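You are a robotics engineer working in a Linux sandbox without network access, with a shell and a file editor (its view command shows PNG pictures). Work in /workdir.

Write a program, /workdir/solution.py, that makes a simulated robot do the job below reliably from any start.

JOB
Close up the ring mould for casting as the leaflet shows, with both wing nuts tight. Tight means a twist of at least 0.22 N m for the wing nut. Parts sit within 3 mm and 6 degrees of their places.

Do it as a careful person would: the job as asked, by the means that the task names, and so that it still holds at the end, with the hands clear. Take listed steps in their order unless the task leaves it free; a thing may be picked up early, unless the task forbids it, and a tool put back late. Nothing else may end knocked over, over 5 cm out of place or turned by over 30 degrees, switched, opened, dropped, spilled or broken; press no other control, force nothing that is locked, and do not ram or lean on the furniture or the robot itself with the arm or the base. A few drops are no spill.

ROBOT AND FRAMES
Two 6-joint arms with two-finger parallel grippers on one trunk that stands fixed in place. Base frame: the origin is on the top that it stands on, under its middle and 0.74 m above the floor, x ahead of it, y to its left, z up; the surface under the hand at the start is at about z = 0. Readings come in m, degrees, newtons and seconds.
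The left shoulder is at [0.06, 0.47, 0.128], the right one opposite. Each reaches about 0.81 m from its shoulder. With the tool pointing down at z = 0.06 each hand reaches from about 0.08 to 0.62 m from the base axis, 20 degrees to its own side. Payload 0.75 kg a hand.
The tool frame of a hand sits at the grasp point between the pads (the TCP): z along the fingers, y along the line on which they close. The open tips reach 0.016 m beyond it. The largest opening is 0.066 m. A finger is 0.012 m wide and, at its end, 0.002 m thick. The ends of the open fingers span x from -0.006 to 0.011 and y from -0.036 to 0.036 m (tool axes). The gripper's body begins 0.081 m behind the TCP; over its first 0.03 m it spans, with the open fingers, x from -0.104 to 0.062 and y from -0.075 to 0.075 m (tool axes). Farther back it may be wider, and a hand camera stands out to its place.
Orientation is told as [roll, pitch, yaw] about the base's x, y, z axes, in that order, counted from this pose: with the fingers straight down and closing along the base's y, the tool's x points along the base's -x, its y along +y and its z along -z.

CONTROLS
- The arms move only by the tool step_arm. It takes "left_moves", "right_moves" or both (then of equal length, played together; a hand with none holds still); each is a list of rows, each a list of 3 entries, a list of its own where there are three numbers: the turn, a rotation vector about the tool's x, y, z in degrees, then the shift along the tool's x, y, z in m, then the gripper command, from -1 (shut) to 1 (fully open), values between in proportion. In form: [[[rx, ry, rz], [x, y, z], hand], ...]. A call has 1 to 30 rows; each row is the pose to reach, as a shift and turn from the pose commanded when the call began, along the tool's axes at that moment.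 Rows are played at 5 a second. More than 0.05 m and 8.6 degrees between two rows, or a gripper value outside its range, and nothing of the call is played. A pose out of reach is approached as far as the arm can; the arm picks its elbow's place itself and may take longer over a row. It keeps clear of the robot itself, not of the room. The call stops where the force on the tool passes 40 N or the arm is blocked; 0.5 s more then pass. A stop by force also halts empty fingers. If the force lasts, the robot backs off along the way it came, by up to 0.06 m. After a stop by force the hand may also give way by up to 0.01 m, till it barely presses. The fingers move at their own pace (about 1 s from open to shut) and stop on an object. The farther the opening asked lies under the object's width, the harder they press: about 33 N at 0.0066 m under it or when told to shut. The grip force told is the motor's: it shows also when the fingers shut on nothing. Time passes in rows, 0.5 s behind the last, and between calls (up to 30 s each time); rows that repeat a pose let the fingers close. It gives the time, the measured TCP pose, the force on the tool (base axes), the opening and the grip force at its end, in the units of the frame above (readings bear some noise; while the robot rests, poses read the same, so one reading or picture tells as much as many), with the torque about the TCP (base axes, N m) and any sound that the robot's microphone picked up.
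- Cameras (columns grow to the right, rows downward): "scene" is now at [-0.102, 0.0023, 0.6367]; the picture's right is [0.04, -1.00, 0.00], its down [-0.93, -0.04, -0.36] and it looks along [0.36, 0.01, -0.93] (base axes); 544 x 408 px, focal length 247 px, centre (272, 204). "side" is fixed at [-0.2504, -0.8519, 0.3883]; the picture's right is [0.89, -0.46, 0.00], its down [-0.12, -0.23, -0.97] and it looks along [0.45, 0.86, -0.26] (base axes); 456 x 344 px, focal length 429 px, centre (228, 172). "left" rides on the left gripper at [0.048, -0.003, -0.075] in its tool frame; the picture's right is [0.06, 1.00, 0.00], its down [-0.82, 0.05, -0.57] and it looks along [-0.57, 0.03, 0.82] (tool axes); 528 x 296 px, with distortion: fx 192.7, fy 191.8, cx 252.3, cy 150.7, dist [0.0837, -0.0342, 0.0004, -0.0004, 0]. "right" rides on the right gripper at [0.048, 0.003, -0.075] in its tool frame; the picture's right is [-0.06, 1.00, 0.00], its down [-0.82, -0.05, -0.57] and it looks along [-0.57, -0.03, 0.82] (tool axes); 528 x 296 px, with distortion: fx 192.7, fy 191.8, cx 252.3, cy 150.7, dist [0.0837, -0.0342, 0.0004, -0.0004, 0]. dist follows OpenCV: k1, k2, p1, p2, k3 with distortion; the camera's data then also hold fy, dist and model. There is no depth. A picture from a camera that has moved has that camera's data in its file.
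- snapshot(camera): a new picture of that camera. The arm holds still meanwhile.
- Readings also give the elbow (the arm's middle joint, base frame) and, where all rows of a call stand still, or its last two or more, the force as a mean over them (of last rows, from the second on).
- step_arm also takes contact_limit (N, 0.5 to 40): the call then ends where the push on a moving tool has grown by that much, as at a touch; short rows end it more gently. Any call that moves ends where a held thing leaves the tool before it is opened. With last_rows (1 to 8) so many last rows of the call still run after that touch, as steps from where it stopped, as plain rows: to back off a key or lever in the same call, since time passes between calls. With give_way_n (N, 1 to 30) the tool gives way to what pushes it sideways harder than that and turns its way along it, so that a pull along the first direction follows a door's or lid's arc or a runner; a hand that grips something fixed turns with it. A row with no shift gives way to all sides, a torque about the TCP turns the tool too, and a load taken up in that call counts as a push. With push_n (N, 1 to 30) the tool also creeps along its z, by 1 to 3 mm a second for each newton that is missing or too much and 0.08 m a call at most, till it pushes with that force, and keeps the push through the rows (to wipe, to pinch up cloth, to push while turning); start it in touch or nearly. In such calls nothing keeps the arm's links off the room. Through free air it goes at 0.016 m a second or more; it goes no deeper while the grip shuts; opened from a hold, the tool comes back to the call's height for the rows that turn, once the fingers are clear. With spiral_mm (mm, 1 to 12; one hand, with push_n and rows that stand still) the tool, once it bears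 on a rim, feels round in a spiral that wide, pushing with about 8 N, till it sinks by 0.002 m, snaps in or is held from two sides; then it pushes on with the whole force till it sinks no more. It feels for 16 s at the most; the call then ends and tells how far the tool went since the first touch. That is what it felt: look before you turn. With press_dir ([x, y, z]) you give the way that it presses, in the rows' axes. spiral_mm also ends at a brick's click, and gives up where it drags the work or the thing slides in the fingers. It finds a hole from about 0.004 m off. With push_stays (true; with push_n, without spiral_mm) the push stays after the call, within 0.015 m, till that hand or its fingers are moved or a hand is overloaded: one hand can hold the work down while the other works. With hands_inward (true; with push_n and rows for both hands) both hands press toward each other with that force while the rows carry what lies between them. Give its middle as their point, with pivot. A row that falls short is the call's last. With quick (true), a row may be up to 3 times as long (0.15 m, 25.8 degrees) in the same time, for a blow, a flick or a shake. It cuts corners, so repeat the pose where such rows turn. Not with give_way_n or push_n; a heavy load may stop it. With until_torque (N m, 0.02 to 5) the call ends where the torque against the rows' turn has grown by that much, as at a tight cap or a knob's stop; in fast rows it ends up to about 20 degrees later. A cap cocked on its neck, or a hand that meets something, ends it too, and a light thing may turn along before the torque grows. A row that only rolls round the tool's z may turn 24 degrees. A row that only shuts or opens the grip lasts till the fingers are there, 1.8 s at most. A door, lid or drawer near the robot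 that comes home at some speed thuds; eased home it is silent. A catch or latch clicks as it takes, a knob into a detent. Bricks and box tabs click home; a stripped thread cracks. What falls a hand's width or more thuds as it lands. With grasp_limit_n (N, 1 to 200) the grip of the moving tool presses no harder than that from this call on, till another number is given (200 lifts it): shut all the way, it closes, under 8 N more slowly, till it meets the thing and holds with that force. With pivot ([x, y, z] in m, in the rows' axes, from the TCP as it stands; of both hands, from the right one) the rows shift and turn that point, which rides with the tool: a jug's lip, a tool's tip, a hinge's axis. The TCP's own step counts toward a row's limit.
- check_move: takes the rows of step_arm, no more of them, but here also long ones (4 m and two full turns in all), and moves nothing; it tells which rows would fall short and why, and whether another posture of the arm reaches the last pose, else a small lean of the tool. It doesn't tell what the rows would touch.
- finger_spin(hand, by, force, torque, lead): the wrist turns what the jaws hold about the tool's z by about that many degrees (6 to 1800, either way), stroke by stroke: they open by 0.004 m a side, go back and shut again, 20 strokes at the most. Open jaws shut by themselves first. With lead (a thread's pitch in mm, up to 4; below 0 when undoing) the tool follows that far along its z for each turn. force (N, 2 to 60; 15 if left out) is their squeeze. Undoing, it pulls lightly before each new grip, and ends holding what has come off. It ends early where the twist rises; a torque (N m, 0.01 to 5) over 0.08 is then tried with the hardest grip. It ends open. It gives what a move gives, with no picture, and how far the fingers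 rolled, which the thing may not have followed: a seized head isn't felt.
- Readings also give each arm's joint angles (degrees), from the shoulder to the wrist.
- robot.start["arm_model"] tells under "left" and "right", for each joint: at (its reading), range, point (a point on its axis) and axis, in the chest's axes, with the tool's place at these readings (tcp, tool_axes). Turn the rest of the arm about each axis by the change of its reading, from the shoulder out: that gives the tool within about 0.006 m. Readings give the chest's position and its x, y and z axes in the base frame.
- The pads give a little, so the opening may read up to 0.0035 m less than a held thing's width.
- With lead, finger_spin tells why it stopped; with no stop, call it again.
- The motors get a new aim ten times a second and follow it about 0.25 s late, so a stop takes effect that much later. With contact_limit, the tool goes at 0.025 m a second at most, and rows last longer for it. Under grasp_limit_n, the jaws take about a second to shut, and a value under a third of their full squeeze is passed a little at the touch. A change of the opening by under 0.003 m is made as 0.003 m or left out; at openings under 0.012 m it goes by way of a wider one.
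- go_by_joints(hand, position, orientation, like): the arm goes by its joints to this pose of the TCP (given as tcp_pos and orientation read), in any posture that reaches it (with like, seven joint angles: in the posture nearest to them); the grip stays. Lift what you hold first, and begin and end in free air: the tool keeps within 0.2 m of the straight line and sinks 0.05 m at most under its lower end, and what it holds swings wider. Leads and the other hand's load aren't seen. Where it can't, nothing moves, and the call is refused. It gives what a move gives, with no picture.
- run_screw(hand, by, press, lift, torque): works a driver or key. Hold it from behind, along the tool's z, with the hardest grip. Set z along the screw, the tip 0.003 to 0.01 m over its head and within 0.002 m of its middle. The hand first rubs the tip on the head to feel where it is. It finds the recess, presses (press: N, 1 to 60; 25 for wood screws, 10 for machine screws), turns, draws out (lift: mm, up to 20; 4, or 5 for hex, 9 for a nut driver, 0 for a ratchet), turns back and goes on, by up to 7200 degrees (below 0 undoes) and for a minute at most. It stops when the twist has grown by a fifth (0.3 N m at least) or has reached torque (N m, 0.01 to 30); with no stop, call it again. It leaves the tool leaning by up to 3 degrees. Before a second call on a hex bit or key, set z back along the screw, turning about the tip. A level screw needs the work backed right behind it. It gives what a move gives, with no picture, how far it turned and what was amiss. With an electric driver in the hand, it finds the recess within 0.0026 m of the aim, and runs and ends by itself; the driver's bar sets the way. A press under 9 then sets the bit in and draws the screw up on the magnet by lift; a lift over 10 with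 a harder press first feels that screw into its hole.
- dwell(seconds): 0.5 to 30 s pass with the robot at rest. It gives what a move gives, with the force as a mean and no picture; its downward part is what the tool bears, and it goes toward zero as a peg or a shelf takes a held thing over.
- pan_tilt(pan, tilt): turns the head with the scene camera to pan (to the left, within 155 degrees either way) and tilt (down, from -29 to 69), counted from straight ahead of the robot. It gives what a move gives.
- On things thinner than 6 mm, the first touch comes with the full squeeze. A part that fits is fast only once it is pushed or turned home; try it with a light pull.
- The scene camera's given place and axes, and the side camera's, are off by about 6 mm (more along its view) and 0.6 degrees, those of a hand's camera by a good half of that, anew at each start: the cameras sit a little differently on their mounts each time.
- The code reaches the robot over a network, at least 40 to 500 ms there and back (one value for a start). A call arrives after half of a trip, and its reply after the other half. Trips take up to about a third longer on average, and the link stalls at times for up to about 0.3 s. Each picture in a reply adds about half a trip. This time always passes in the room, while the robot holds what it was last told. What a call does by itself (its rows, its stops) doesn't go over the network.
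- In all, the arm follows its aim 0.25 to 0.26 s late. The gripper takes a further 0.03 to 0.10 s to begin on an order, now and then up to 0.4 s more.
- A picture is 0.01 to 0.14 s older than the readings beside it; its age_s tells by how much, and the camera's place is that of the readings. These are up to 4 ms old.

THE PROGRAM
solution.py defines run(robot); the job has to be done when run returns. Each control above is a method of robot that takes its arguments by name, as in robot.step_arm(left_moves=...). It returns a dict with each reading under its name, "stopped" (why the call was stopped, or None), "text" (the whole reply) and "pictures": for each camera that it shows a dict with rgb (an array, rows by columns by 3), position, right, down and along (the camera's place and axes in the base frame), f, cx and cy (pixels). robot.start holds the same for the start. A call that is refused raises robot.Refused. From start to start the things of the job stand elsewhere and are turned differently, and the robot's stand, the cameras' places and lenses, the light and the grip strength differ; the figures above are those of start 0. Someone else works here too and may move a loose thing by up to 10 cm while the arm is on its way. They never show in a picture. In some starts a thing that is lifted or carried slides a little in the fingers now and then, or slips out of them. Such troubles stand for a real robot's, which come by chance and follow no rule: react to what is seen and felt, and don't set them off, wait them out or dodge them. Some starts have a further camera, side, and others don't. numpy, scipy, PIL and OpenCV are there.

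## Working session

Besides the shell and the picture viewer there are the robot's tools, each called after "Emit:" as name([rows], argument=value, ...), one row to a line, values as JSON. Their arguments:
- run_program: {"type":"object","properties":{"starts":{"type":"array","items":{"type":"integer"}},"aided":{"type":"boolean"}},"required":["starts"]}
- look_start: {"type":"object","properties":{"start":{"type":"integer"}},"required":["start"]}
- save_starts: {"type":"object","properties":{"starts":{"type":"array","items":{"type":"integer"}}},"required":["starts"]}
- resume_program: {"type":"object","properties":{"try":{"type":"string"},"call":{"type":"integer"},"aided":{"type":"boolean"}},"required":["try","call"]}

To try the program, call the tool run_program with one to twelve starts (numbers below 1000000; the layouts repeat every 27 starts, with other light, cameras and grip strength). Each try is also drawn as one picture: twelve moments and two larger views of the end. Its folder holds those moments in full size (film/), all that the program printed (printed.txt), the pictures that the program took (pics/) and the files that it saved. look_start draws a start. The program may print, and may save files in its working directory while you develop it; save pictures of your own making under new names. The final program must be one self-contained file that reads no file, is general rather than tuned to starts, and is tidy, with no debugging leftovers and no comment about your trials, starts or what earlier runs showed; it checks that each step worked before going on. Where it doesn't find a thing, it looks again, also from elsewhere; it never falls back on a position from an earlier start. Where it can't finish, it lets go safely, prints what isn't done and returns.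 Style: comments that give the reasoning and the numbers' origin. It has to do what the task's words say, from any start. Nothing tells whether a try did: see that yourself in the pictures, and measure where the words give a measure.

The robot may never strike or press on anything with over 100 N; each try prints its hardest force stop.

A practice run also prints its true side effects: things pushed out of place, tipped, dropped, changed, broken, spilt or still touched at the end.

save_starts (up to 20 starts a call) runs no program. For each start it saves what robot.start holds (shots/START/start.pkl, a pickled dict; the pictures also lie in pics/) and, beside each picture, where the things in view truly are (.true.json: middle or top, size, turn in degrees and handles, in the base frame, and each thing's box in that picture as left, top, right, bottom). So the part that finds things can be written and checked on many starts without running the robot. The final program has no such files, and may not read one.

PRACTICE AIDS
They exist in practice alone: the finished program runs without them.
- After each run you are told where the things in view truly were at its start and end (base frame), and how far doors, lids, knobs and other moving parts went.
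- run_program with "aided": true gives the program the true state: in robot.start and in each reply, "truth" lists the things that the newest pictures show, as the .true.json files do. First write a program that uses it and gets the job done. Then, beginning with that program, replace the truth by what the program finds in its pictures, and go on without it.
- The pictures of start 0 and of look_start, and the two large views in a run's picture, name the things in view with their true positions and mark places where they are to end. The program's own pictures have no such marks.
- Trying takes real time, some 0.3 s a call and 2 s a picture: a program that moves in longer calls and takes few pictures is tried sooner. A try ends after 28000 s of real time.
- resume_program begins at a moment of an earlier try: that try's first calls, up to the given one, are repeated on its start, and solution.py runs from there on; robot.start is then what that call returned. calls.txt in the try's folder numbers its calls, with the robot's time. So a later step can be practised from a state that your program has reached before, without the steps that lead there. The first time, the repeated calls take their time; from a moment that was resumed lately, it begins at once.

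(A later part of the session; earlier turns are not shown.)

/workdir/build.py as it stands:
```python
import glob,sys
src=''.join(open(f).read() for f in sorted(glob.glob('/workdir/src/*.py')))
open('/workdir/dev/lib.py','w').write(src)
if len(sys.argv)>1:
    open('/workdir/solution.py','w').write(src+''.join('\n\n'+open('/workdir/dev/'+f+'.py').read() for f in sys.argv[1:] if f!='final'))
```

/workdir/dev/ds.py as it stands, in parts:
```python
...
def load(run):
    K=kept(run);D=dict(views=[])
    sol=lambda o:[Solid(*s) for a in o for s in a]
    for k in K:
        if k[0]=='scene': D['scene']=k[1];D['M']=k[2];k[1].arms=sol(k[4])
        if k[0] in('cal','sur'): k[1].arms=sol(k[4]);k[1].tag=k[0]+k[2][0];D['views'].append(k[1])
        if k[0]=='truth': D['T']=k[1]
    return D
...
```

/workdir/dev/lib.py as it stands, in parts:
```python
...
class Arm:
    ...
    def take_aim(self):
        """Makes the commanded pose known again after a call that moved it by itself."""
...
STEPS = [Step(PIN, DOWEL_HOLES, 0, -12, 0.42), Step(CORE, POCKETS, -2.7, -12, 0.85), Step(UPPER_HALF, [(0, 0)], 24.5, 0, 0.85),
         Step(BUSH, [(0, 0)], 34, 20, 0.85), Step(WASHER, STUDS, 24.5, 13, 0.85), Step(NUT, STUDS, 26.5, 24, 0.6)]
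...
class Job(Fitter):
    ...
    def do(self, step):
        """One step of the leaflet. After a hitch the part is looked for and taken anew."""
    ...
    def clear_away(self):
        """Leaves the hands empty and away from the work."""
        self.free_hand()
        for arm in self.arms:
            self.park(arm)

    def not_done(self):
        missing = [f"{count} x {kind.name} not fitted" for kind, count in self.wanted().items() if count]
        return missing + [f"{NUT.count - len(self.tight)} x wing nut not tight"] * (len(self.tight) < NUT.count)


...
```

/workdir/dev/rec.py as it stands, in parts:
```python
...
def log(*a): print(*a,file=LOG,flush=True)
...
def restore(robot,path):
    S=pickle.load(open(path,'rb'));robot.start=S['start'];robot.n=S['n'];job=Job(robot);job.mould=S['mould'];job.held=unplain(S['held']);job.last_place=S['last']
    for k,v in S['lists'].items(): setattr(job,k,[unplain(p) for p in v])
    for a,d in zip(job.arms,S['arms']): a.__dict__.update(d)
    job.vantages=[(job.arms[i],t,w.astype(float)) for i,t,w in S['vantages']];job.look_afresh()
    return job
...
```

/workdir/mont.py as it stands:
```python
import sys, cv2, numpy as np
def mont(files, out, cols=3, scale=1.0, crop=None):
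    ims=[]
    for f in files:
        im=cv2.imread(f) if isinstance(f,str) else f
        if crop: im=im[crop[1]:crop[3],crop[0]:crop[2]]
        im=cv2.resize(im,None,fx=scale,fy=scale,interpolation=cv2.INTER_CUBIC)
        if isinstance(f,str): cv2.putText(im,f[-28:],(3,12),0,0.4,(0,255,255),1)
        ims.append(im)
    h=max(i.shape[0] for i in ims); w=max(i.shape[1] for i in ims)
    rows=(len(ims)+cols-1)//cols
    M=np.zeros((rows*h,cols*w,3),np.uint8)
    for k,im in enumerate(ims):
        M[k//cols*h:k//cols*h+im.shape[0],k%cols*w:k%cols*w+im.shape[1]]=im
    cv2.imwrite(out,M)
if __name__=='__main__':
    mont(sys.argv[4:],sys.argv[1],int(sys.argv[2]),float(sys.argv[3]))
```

Emit:
resume_program(try="030_start20", call=343, aided=true)

```text
start 20: the program ran to its end; ended at 1138 s after 110 calls; force stops 0; side effects: none; picture: runs/032_start20/film.png
truly, at the start (base frame, m): dowel pin middle [0.159, 0.163, 0.016], turned 60.0 degrees; dowel pin middle [0.019, 0.143, 0.016], turned 13.0 degrees; slot core middle [0.122, 0.071, 0.015], turned -56.0 degrees; slot core middle [0.317, -0.002, 0.015], turned -143.0 degrees; slot core middle [0.118, 0.177, 0.015], turned 39.0 degrees; slot core middle [0.316, 0.152, 0.015], turned 99.0 degrees; upper mould half middle [0.239, -0.359, 0.017], turned 102.0 degrees; pouring bush middle [0.085, 0.288, 0.016], turned 67.0 degrees; thick washer middle [0.136, -0.125, 0.003], turned 142.0 degrees; thick washer middle [0.105, -0.229, 0.003], turned -112.0 degrees; wing nut middle [0.095, -0.005, 0.011], turned -17.0 degrees; wing nut middle [0.079, -0.15, 0.011], turned 110.0 degrees; mould leaflet middle [0.489, -0.047, 0.133], turned -90.0 degrees; dowel holder middle [0.174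, 0.301, 0.008], turned -114.0 degrees
truly, at the end (base frame, m): dowel pin middle [0.159, -0.079, 0.028], turned -120.0 degrees; dowel pin middle [0.233, 0.079, 0.028], turned 12.0 degrees; slot core middle [0.168, -0.035, 0.027], turned -90.0 degrees; slot core middle [0.224, -0.035, 0.027], turned -90.0 degrees; slot core middle [0.224, 0.035, 0.027], turned 90.0 degrees; slot core middle [0.168, 0.035, 0.027], turned 90.0 degrees; upper mould half middle [0.196, 0.001, 0.041], turned -90.0 degrees; pouring bush middle [0.195, 0.001, 0.064], turned -147.0 degrees; thick washer middle [0.136, -0.125, 0.003], turned 142.0 degrees; thick washer middle [0.105, -0.229, 0.003], turned -112.0 degrees; wing nut middle [0.095, -0.005, 0.011], turned -17.0 degrees; wing nut middle [0.079, -0.15, 0.011], turned 110.0 degrees; raw rectangle ring middle [0.26, -0.675, 0.025], turned -90.0 degrees; raw d-ring middle [0.303, -0.675, 0.027], turned -90.0 degrees; raw slider middle [0.217, -0.675, 0.026], turned -90.0 degrees; dowel holder middle [0.174, 0.301, 0.008], turned -114.0 degrees
['2 x wing nut not fitted', '2 x washer not fitted', '2 x wing nut not tight']
```

```bash
cd /workdir && grep -v "sight\|take_in" runs/032_start20/log.txt | cut -c1-200
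```

```text
surveyed ['wash(102,-227)1.04', 'wash(133,-124)0.99', 'nut(76,-150)0.95', 'nut(92,-4)0.93']
CHECKPOINT 396 t 991.6 
STRAYS ['bushL(29,53)0.73T[ 0.3 -0.3 -0. ] tilt 90 yaw -126.0'] 23s
PLAN pouring bush left -21.9 lean 90 cost 7.0 open 54 bushL(29,53)0.73 -> [80. 60. 16.] STOPOVER 82.2s call 396
  again [ 0.02 -0.14  1.76  0.05 -1.65 -0.97] sh 0.71 mk 0.21 from plan [ 0.02 -0.14  1.76  0.36 -1.16 -0.93] T[0.3 1.4 0.9] tilt 90 yaw -126.0
  reached [-0.1   0.27 -0.05 -1.64 -1.07  0.42] [-0.5  4.3  0.5]
  picked 0.0392 32.6 hold [ 0.23 -0.23 -0.05 -2.02  0.   -0.84]
  hold [-0.56  1.01  0.1   2.61  0.6  -0.7 ] 0.0392 T[-1.7 -0.6  2.1] tilt 90 yaw 173.0
  lined 7 [ 0.15 -0.18  3.  ]
  hold [-0.  0.  0.  0.  0.  0.] 0.0392 T[-2.  -0.1  2.1] tilt 89 yaw 155.0
  lowered [ 0.18 -0.94 -2.16] [ 0.4 -1.2  0.7]
  set down
CHECKPOINT 420 t 1067.5 
PLAN pouring bush left -9.6 lean 40 cost 2.7 open 46 bushL(80,80)1.00 -> [192.51   1.37  43.96] 0.9s call 420
  again [-0.14 -0.02 -0.96  1.17 -7.98  0.32] sh 0.83 mk 0.29 from plan [-0.14 -0.02  0.71  3.98 -3.2   0.37] T[-1.5  2.2 -0.4] tilt 90 yaw -180.0
  reached [ 0.   -0.03  0.13  0.83  0.03 -0.52] [0.3 3.7 1.7]
  picked 0.0308 33.4 hold [ 0.11  0.    0.12  0.06 -0.07 -0.58]
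  hold [ 0.  -0.   0.   0.   0.   0.5] 0.0308 T[-1.   0.4  1.2] tilt 0 yaw -147.0
  lined 3 [ 0.43 -0.4   1.38]
  hold [ 0.   -0.    0.    0.   -0.    0.25] 0.0308 T[-1.3  0.4  0.7] tilt 0 yaw -147.0
  lowered [ 0.21  0.56 -0.7 ] [ 2.1 -1.   3.1]
  seat [-0.06 -0.32  0.02 -0.65  0.54 -0.48] sh 0.90 mk 0.48 T[-1.  1.  0.] tilt 0 yaw -147.0 t 1132.3
END t 1138.0 calls 453 real 418 cpu 99 MB 306
```

```bash
cd /workdir && cat > dev/n7.py <<'EOF'
CP={0.383:'031_start14/cp/625',0.283:'031_start25/cp/605',0.049:'031_start9/cp/207',0.002:'031_start23/cp/233'}
def main(robot):
    name={1667:'031_start14/cp/625',1621:'031_start25/cp/605',509:'031_start23/cp/233'}
    key=min(name,key=lambda t:abs(t-robot.start['t']))
    job=restore(robot,'/workdir/runs/%s.pkl'%name[key])
    for a in job.arms: a.take_aim()
    for step in STEPS: job.do(step)
    job.clear_away();print(job.not_done())
EOF
python3 build.py rec hooks n7; ls runs/031_start23/cp | sort -n | tail -1
```

```text
233.pkl
```

Emit:
resume_program(try="031_start14", call=625, aided=true)

```text
start 14: the program ran to its end; ended at 4647 s after 1282 calls; force stops 0; side effects: none; picture: runs/033_start14/film.png
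truly, at the start (base frame, m): dowel pin middle [0.383, 0.324, 0.016], turned -128.0 degrees; slot core middle [0.08, 0.216, 0.015], turned 140.0 degrees; slot core middle [0.29, 0.088, 0.015], turned 173.0 degrees; slot core middle [0.179, 0.126, 0.015], turned 8.0 degrees; slot core middle [0.028, 0.105, 0.015], turned -73.0 degrees; upper mould half middle [0.224, -0.353, 0.017], turned -88.0 degrees; pouring bush middle [0.085, -0.04, 0.02], turned -4.0 degrees; thick washer middle [0.319, 0.182, 0.003], turned 39.0 degrees; thick washer middle [0.009, -0.233, 0.003], turned 92.0 degrees; wing nut middle [0.299, -0.12, 0.011], turned -110.0 degrees; wing nut middle [0.242, -0.176, 0.011], turned 54.0 degrees; mould leaflet middle [0.468, 0.045, 0.133], turned -88.0 degrees; dowel holder middle [0.256, 0.27, 0.008], turned -90.0 degrees; aluminium ingot middle [0.501, 0.345, 0.016], turned 3.0 degrees; aluminium ingot middle [0.496, 0.42, 0.016], turned -2.0 degrees
truly, at the end (base frame, m): dowel pin middle [0.159, -0.079, 0.028], turned 56.0 degrees; dowel pin middle [0.233, 0.079, 0.028], turned 120.0 degrees; slot core middle [0.168, 0.035, 0.027], turned -90.0 degrees; slot core middle [0.224, 0.035, 0.027], turned -90.0 degrees; slot core middle [0.224, -0.035, 0.027], turned -90.0 degrees; slot core middle [0.168, -0.035, 0.027], turned -90.0 degrees; upper mould half middle [0.197, 0.001, 0.041], turned 90.0 degrees; pouring bush middle [0.197, 0.0, 0.064], turned -6.0 degrees; thick washer middle [0.196, 0.08, 0.039], turned 43.0 degrees; thick washer middle [0.196, -0.079, 0.039], turned -83.0 degrees; wing nut middle [0.196, -0.079, 0.058], turned -174.0 degrees; wing nut middle [0.196, 0.079, 0.058], turned 11.0 degrees; raw d-ring middle [0.303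, -0.675, 0.027], turned -90.0 degrees; raw rectangle ring middle [0.26, -0.675, 0.025], turned -90.0 degrees; raw slider middle [0.217, -0.675, 0.026], turned -90.0 degrees; raw rectangle ring middle [0.174, -0.675, 0.025], turned -90.0 degrees
['2 x wing nut not tight']
```

Emit:
resume_program(try="031_start25", call=605, aided=true)

```text
start 25: the program ran to its end; ended at 3975 s after 986 calls; force stops 0; side effects: none; picture: runs/034_start25/film.png
truly, at the start (base frame, m): dowel pin middle [0.283, 0.153, 0.016], turned 59.0 degrees; dowel pin middle [0.289, -0.005, 0.016], turned -126.0 degrees; slot core middle [0.079, 0.142, 0.015], turned -77.0 degrees; slot core middle [0.334, 0.0, 0.015], turned 87.0 degrees; slot core middle [0.152, 0.315, 0.015], turned -68.0 degrees; slot core middle [0.146, 0.226, 0.015], turned 100.0 degrees; upper mould half middle [0.209, -0.283, 0.017], turned -23.0 degrees; pouring bush middle [0.008, 0.087, 0.02], turned 141.0 degrees; thick washer middle [0.212, 0.153, 0.003], turned -101.0 degrees; thick washer middle [0.229, -0.146, 0.003], turned -2.0 degrees; wing nut middle [0.075, -0.088, 0.011], turned -74.0 degrees; wing nut middle [0.049, -0.177, 0.011], turned 76.0 degrees; mould leaflet middle [0.513, -0.109, 0.133], turned -90.0 degrees; dowel holder middle [0.256, 0.27, 0.008], turned -90.0 degrees; aluminium ingot middle [0.501, 0.345, 0.016], turned 3.0 degrees
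truly, at the end (base frame, m): dowel pin middle [0.233, 0.079, 0.028], turned -119.0 degrees; dowel pin middle [0.159, -0.079, 0.028], turned 33.0 degrees; slot core middle [0.168, -0.035, 0.027], turned -90.0 degrees; slot core middle [0.224, 0.035, 0.027], turned -90.0 degrees; slot core middle [0.224, -0.035, 0.027], turned -90.0 degrees; slot core middle [0.168, 0.035, 0.027], turned 90.0 degrees; upper mould half middle [0.196, 0.001, 0.041], turned -90.0 degrees; pouring bush middle [0.196, 0.001, 0.064], turned 49.0 degrees; thick washer middle [0.196, 0.078, 0.039], turned 6.0 degrees; thick washer middle [0.196, -0.079, 0.039], turned 55.0 degrees; wing nut middle [0.196, 0.079, 0.058], turned -140.0 degrees; wing nut middle [0.196, -0.079, 0.058], turned 5.0 degrees; raw d-ring middle [0.303, -0.675, 0.027], turned -90.0 degrees; raw rectangle ring middle [0.26, -0.675, 0.025], turned -90.0 degrees; raw slider middle [0.217, -0.675, 0.026], turned -90.0 degrees; dowel holder middle [0.256, 0.27, 0.008], turned -90.0 degrees
['2 x wing nut not tight']
```

```bash
cd /workdir; for r in 033_start14 034_start25; do echo == $r; grep -E "PLAN|HITCH|BLOCKED|STRAYS|STOPPED|REFUSED|again|picked|set down|END" runs/$r/log.txt | cut -c1-175 | grep -vE "PLAN (slot|upper|washer)" | awk '!/again|picked/ || p{print} {p=/L\(|STOPOVER/ || (p && /again/)}'; done
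```

```text
== 033_start14
PLAN dowel pin left -8.6 lean 40 cost 2.7 open 24 pinL(26,168)0.88 -> [228.19  79.61  11.96] 2.4s call 685
  again [ 0.12 -0.17  1.23  3.42 -3.15 -1.17] sh 0.62 mk 0.15 from plan [ 0.12 -0.17  1.36  2.69 -1.23 -1.16] T[-3.6  1.6  1.1] tilt 90 yaw 39.0
  picked 0.0086 33.2 hold [-1.    0.02 -0.34  2.42  0.31  2.19]
PLAN dowel pin left -25.9 lean 40 cost 2.7 open 18 pinL(390,315)0.91 -> [153.92 -78.26  11.96] 1.3s call 774
  again [-0.12  0.14  3.15  2.69 -1.43 -0.88] sh 0.67 mk 0.14 from plan [-0.12  0.14  3.15  3.34 -0.81 -0.88] T[-3.   1.4  0.8] tilt 90 yaw -137.0
HITCH in pick : there is no room for the fingers at the dowel pin t 2078.4 call 778
PLAN dowel pin left -31.7 lean 90 cost 7.0 open 46 pinL(390,316)0.96 -> [300.  16.   5.] STOPOVER 69.0s call 838
  again [ 0.04 -0.07 -0.56  1.16  1.77  0.43] sh 0.60 mk 0.15 from plan [ 0.04 -0.07  1.32  1.97  0.73  0.44] T[-1.9 -0.8 -0.5] tilt 90 yaw -137.0
  picked 0.0308 33.2 hold [-0.04 -0.05  0.19  0.2   0.   -1.45]
  set down
PLAN dowel pin right -12.5 lean 55 cost 3.7 open 24 pinL(302,1)0.94 -> [153.92 -78.26  11.96] 1.1s call 928
  again [-0.01  0.11 -0.43 -0.85  0.48 -0.36] sh 0.64 mk 0.10 from plan [-0.01  0.11  0.08  0.82  0.3  -0.36] T[0.6 0.4 0.3] tilt 90 yaw 0.0
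  picked 0.0086 32.5 hold [ 0.46 -0.2   0.19 -1.18 -0.03 -0.16]
  BLOCKED [-0.5  -0.51  4.04] [-1.9 -8.9 11.6]
  BLOCKED [-0.61 -0.33  3.95] [-0.7 -6.6 10.2]
  BLOCKED [ 0.66  1.61 11.55] [ 0.3 -0.9  7.5]
  BLOCKED [ 0.7  -0.29  3.64] [ 0.1 -4.4  7.7]
  BLOCKED [ 0.56  2.02 12.42] [-0.8 -1.2  5.5]
  BLOCKED [-0.14  0.84  3.52] [-0.4 -3.8  9.1]
HITCH in insert : the dowel pin doesn't go into its seat t 2633.7 call 1019
  set down
PLAN dowel pin right -5.5 lean 0 cost 0.0 open 24 pin(79,-118)1.02 -> [153.92 -78.26  11.96] 0.2s call 1099
  BLOCKED [-0.04  0.75  8.56] [-0.3  2.7  8.7]
  BLOCKED [ 0.33 -0.05  8.86] [ 1.2 -0.8  8.4]
  BLOCKED [-0.23 -2.23  4.8 ] [-1.4  2.   1.6]
STRAYS ['bushL(197,107)0.51T[-247.8 -164.3   -0. ] tilt 90 yaw 161.0'] 18s
HITCH in choose : no pouring bush was found t 4145.1 call 1660
STRAYS ['bushL(-52,-58)0.78T[ 1.   1.1 -0. ] tilt 90 yaw 161.0'] 40s
PLAN pouring bush right -7.6 lean 33 cost 2.2 open 46 bushL(-52,-58)0.78 -> [191.05   0.68  43.96] 41.0s call 1709
  again [-0.03 -0.1  -0.82  2.24  1.26 -0.51] sh 0.81 mk 0.25 from plan [-0.03 -0.1  -0.82  2.48  1.18 -0.51] T[-1.3 -0.2  0.5] tilt 90 yaw 161.0
  picked 0.0312 33.7 hold [ 0.06 -0.02  0.04  0.37 -0.03 -0.83]
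  BLOCKED [0.73 0.47 9.86] [-0.3 -1.7 10.2]
  BLOCKED [ 0.48  0.04 10.16] [-0.6 -1.   8.9]
  BLOCKED [0.49 0.75 9.13] [ 0.   0.  10.1]
PLAN wing nut right -7.7 lean 0 cost 0.0 open 30 nut(271,-120)0.95 -> [190.92 -78.32  47.96] 0.1s call 1832
PLAN wing nut right -16.9 lean 55 cost 6.7 open 53 nutL(246,-185)0.79 -> [  60. -100.    0.] STOPOVER 29.1s call 1861
  again [ 0.01  0.03 -0.    0.08  0.2  -0.01] sh 0.52 mk 0.29 from plan [ 0.01  0.03 -0.13 -0.23  0.67 -0.  ] T[ 1.1 -0.1 -0. ] tilt 90 yaw 58.0
HITCH in pick : the fingers missed the wing nut t 4589.9 call 1871
PLAN wing nut right -5.8 lean 0 cost 0.0 open 30 nut(230,-167)0.73 -> [190.53  79.79  47.96] 0.0s call 1874
END t 4647.4 calls 1907 real 2934 cpu 528 MB 495
== 034_start25
PLAN dowel pin left -9.3 lean 40 cost 2.7 open 24 pinL(293,164)0.99 -> [227.96  80.46  11.94] 2.6s call 666
  again [ 0.01  0.03 -4.99  0.52  1.54 -0.33] sh 0.53 mk 0.08 from plan [ 0.01  0.03 -3.89  5.89  5.18 -0.33] T[-5.6 -3.6  0.3] tilt 90 yaw 116.0
  picked 0.0086 28.7 hold [ 0.23  0.07 -0.02  1.64 -0.05  1.16]
PLAN dowel pin right -16.2 lean 55 cost 3.7 open 18 pinL(274,12)0.85 -> [153.35 -77.26  11.94] 1.5s call 757
  again [-0.01 -0.05  1.09  1.26  1.26  0.15] sh 0.73 mk 0.11 from plan [-0.01 -0.05  2.44  1.91  0.76  0.16] T[-1.6 -1.  -0.2] tilt 90 yaw -146.0
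HITCH in pick : there is no room for the fingers at the dowel pin t 2056.7 call 761
PLAN dowel pin right -17.9 lean 48 cost 3.2 open 18 pinL(274,11)0.89 -> [153.35 -77.26  11.94] 1.4s call 822
  again [ 0.01 -0.07 -5.31  1.24 -0.2   0.09] sh 0.47 mk 0.03 from plan [ 0.01 -0.07 -5.62  0.96 -2.89  0.1 ] T[-2.8  2.4 -0.2] tilt 90 yaw -146.0
  picked 0.0086 29.7 hold [-0.12 -0.   -0.21  2.23  0.08  0.02]
STOPPED step_arm stopped in row 4 (right hand): the held thing left the tool; the commanded pose is now the measured one
HITCH in travel : the right arm was stopped on its way t 3299.7 call 1254
HITCH in check_hold : the upper half slipped out of the fingers t 3299.7 call 1254
STRAYS ['bushL(-34,71)0.66T[-0.1 -0.5 -0.1] tilt 90 yaw 123.0'] 14s
PLAN pouring bush left -19.1 lean 90 cost 7.0 open 54 bushL(-34,71)0.66 -> [320.  40.  16.] STOPOVER 70.2s call 1399
  again [ 0.05 -0.13 -3.65  0.93 -3.8  -0.57] sh 0.57 mk -0.01 from plan [ 0.05 -0.13 -3.65  1.61 -4.87 -0.52] T[-1.   3.3  0.5] tilt 90 yaw 123.0
  picked 0.0378 29.1 hold [-0.08  0.16  0.11  0.17 -0.   -0.37]
  set down
PLAN pouring bush left -7.5 lean 33 cost 2.2 open 46 bushL(320,60)1.00 -> [190.65   1.6   43.94] 0.7s call 1431
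  again [ 0.14  0.08  0.18 -3.34  1.56 -0.77] sh 0.84 mk 0.35 from plan [ 0.14  0.08  0.18 -3.25  1.52 -0.82] T[0.2 0.6 0.7] tilt 90 yaw 1.0
  picked 0.031 28.8 hold [-0.23  0.03 -0.02 -0.63  0.09 -1.48]
PLAN wing nut right -5.5 lean 0 cost 0.0 open 30 nut(42,-171)0.83 -> [189.4  -77.88  47.94] 0.1s call 1530
PLAN wing nut left -6.5 lean 0 cost 0.0 open 30 nut(69,-86)0.80 -> [191.16  79.92  47.94] 0.1s call 1557
END t 3975.0 calls 1591 real 2406 cpu 382 MB 368
```

```bash
cd /workdir && awk '/call 928/{f=1} /call 1099/{g=1} f{print} g&&/seat/{exit}' runs/033_start14/log.txt | grep -v "take_in\|sight\|surveyed" | cut -c1-150; awk '/call 1861/{f=1} f{print} /call 1874/{exit}' runs/033_start14/log.txt | cut -c1-170; cat > dev/t66.py <<'EOF'
from tools import *
S,L=pickle.load(open('runs/033_start14/log.pkl','rb'))
for i in range(1861-625,1874-625):
    n,k,r=L[i]
    if n=='step_arm':
        T=[(t['centre'],t['yaw'],t['tilt']) for t in r.get('truth',[]) if t['name']=='wing nut' and t['centre'][2]<.03]
        print(i,len(k['right_moves']) if 'right_moves' in k else 0,r['right_tcp_pos'],r['right_grip_width'],r['right_contact_force'],T)
EOF
python3 dev/t66.py
```

```text
PLAN dowel pin right -12.5 lean 55 cost 3.7 open 24 pinL(302,1)0.94 -> [153.92 -78.26  11.96] 1.1s call 928
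  again [-0.01  0.11 -0.43 -0.85  0.48 -0.36] sh 0.64 mk 0.10 from plan [-0.01  0.11  0.08  0.82  0.3  -0.36] T[0.6 0.4 0.3] tilt 90 yaw 0.0
  reached [ 0.51 -0.49 -0.1   1.41  1.46  1.78] [-0.7 -0.9  2.2]
  picked 0.0086 32.5 hold [ 0.46 -0.2   0.19 -1.18 -0.03 -0.16]
  hold [-0.   -0.   -0.    0.    0.    1.25] 0.0086 T[0.4 0.9 0.2] tilt 179 yaw 176.0
  lined 7 [0.02 0.55 2.92]
  hold [-0.  -0.   0.   0.   0.   0.5] 0.0086 T[ 0.5  0.6 -1. ] tilt 180 yaw 176.0
  BLOCKED [-0.5  -0.51  4.04] [-1.9 -8.9 11.6]
  hold [-0.   -0.    0.    0.   -0.   -0.75] 0.0086 T[0.9 0.5 0.4] tilt 180 yaw 176.0
  lined 3 [-0.61 -0.14  2.16]
  hold [-0.   -0.    0.    0.   -0.    0.75] 0.0086 T[ 0.6  0.4 -1. ] tilt 180 yaw 176.0
  BLOCKED [-0.61 -0.33  3.95] [-0.7 -6.6 10.2]
  hold [ 0.   -0.   -0.    0.    0.   -0.75] 0.0086 T[1.  0.7 0.6] tilt 180 yaw 176.0
  lined 3 [-0.08  0.08  1.6 ]
  hold [ 0.  0. -0.  0. -0.  0.] 0.0086 T[0.  0.5 0.4] tilt 180 yaw 176.0
  BLOCKED [ 0.66  1.61 11.55] [ 0.3 -0.9  7.5]
  hold [-0.   -0.    0.    0.    0.    0.25] 0.0086 T[ 0.7  0.9 -0.1] tilt 180 yaw 175.0
  lined 3 [-0.13 -0.05  1.82]
  hold [ 0.    0.   -0.    0.   -0.    0.25] 0.0086 T[ 0.6  0.3 -0.6] tilt 180 yaw 176.0
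  BLOCKED [ 0.7  -0.29  3.64] [ 0.1 -4.4  7.7]
  hold [-0.  -0.  -0.   0.   0.  -0.5] 0.0086 T[ 0.   0.3 -0. ] tilt 180 yaw 176.0
  lined 7 [-0.08  0.15  2.88]
  hold [-0.   -0.   -0.    0.    0.    0.75] 0.0086 T[ 0.4  0.8 -0.4] tilt 180 yaw 176.0
  BLOCKED [ 0.56  2.02 12.42] [-0.8 -1.2  5.5]
  hold [-0.  -0.  -0.   0.   0.  -0.5] 0.0086 T[ 0.6  1.1 -0.4] tilt 180 yaw 176.0
  lined 3 [-0.44 -0.26  1.64]
  hold [ 0.    0.    0.   -0.    0.    0.25] 0.0086 T[ 0.1  0.5 -0.5] tilt 180 yaw 176.0
  BLOCKED [-0.14  0.84  3.52] [-0.4 -3.8  9.1]
HITCH in insert : the dowel pin doesn't go into its seat t 2633.7 call 1019
  hold [-0. -0. -0.  0.  0. -2.] 0.0086 T[-0.3  0.8  0.2] tilt 180 yaw 86.0
  lined 3 [-0.5   0.46  2.37]
  hold [-0.  0. -0.  0.  0.  0.] 0.0086 T[0.  1.9 0.4] tilt 180 yaw 87.0
  lowered [-0.2   0.97 -0.4 ] [ 2.1 -4.   4.6]
  set down
CHECKPOINT 1099 t 2864.0 
PLAN dowel pin right -5.5 lean 0 cost 0.0 open 24 pin(79,-118)1.02 -> [153.92 -78.26  11.96] 0.2s call 1099
  again [ 0.02 -0.03 -0.01  0.24  0.54 -0.3 ] sh 0.78 mk 0.21 from plan [ 0.02 -0.03 -0.01  0.24  0.26 -0.3 ] T[-0.9  0.7  0.3] tilt 180 yaw 87.0
  reached [ 0.1  -0.04 -0.07 -0.26 -0.57  0.32] [-0.2  0.7  3. ]
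  picked 0.0086 33.2 hold [ 0.06  0.09 -0.06 -0.39 -0.02 -0.28]
  hold [-0. -0.  0.  0.  0. -2.] 0.0086 T[-0.5  0.9  1.2] tilt 180 yaw 57.0
  lined 3 [-0.37  0.09  2.99]
  hold [-0. -0.  0.  0.  0.  0.] 0.0086 T[-0.6  0.7  0.7] tilt 180 yaw 57.0
  lowered [ 0.61 -0.72 -0.66] [ 0.5 -2.   1.7]
  seat [-0.04  0.12  0.    0.13 -0.18  0.1 ] sh 0.82 mk 0.12 T[-0. -0.  0.] tilt 180 yaw 57.0 t 2900.6
PLAN wing nut right -16.9 lean 55 cost 6.7 open 53 nutL(246,-185)0.79 -> [  60. -100.    0.] STOPOVER 29.1s call 1861
  take_in right [ 0.28 -0.2   0.05] 1/1 0.2s []
  again [ 0.01  0.03 -0.    0.08  0.2  -0.01] sh 0.52 mk 0.29 from plan [ 0.01  0.03 -0.13 -0.23  0.67 -0.  ] T[ 1.1 -0.1 -0. ] tilt 90 yaw 58.0
  reached [-0.17  0.22 -0.26 -0.35 -0.72  0.25] [ 0.2 -0.1  2.4]
HITCH in pick : the fingers missed the wing nut t 4589.9 call 1871
  take_in right [ 0.3  -0.24  0.17] 1/1 0.2s []
surveyed ['nut(230,-167)0.73']
CHECKPOINT 1874 t 4597.9 
PLAN wing nut right -5.8 lean 0 cost 0.0 open 30 nut(230,-167)0.73 -> [190.53  79.79  47.96] 0.0s call 1874
1236 10 [0.2837, -0.2008, 0.0509] 0.0534 [1.5, 0.3, 2.6] [([0.252, -0.185, 0.008], 58.0, 90)]
1238 4 [0.276, -0.1971, 0.0398] 0.0534 [0.3, -0.2, 2.9] [([0.252, -0.185, 0.008], 58.0, 90)]
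1239 3 [0.2722, -0.1951, 0.0331] 0.0534 [1.2, 0.2, 2.6] [([0.252, -0.185, 0.008], 58.0, 90)]
1240 3 [0.2684, -0.1925, 0.0255] 0.0534 [0.1, 0.0, 2.0] [([0.252, -0.185, 0.008], 58.0, 90)]
1241 3 [0.2656, -0.1908, 0.0198] 0.0534 [0.6, -0.6, 2.1] [([0.252, -0.185, 0.008], 58.0, 90)]
1242 3 [0.2611, -0.1894, 0.0147] 0.0534 [0.2, -0.1, 2.4] [([0.252, -0.185, 0.008], 58.0, 90)]
1243 3 [0.2605, -0.1891, 0.0141] 0.0 [-0.2, -0.9, 4.6] [([0.235, -0.168, 0.011], 88.0, 0)]
1244 3 [0.2622, -0.1877, 0.0145] 0.053 [3.2, 1.8, 3.4] [([0.235, -0.168, 0.011], 88.0, 0)]
1245 7 [0.2832, -0.201, 0.0511] 0.0534 [0.2, 0.9, -3.9] [([0.235, -0.168, 0.011], 88.0, 0)]
1246 17 [0.2964, -0.2192, 0.1157] 0.0659 [1.5, 0.7, -3.6] [([0.235, -0.168, 0.011], 88.0, 0)]
1247 16 [0.3044, -0.2358, 0.1706] 0.0659 [2.0, 2.1, -2.5] [([0.235, -0.168, 0.011], 88.0, 0)]
```

```bash
cd /workdir; ls; wc -l src/*; cat build.py; cat dev/sum.sh
```

```text
build.py
dev
lay.py
mont.py
pics
runs
shots
solution.py
src
src_bak_028
start0
v
    11 src/00_head.py
   213 src/10_geometry.py
   184 src/20_parts.py
   197 src/30_view.py
    51 src/40_chain.py
    50 src/45_hand.py
   200 src/50_arm.py
   105 src/55_room.py
   183 src/60_finding.py
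   214 src/70_bench.py
   145 src/75_planning.py
   252 src/80_job.py
   143 src/85_nuts.py
    10 src/90_run.py
  1958 total
import glob,sys
src=''.join(open(f).read() for f in sorted(glob.glob('/workdir/src/*.py')))
open('/workdir/dev/lib.py','w').write(src)
if len(sys.argv)>1:
    open('/workdir/solution.py','w').write(src+''.join('\n\n'+open('/workdir/dev/'+f+'.py').read() for f in sys.argv[1:] if f!='final'))
#!/bin/bash
for d in runs/$1_*; do echo "== $d"; grep -E "HITCH|BLOCKED|STOPOVER|NO THREAD|REFUSED|SOUND|Traceback|Error|END|STOPPED" $d/log.txt | grep -v "torque grew" | cut -c1-${2:-170}; done
```

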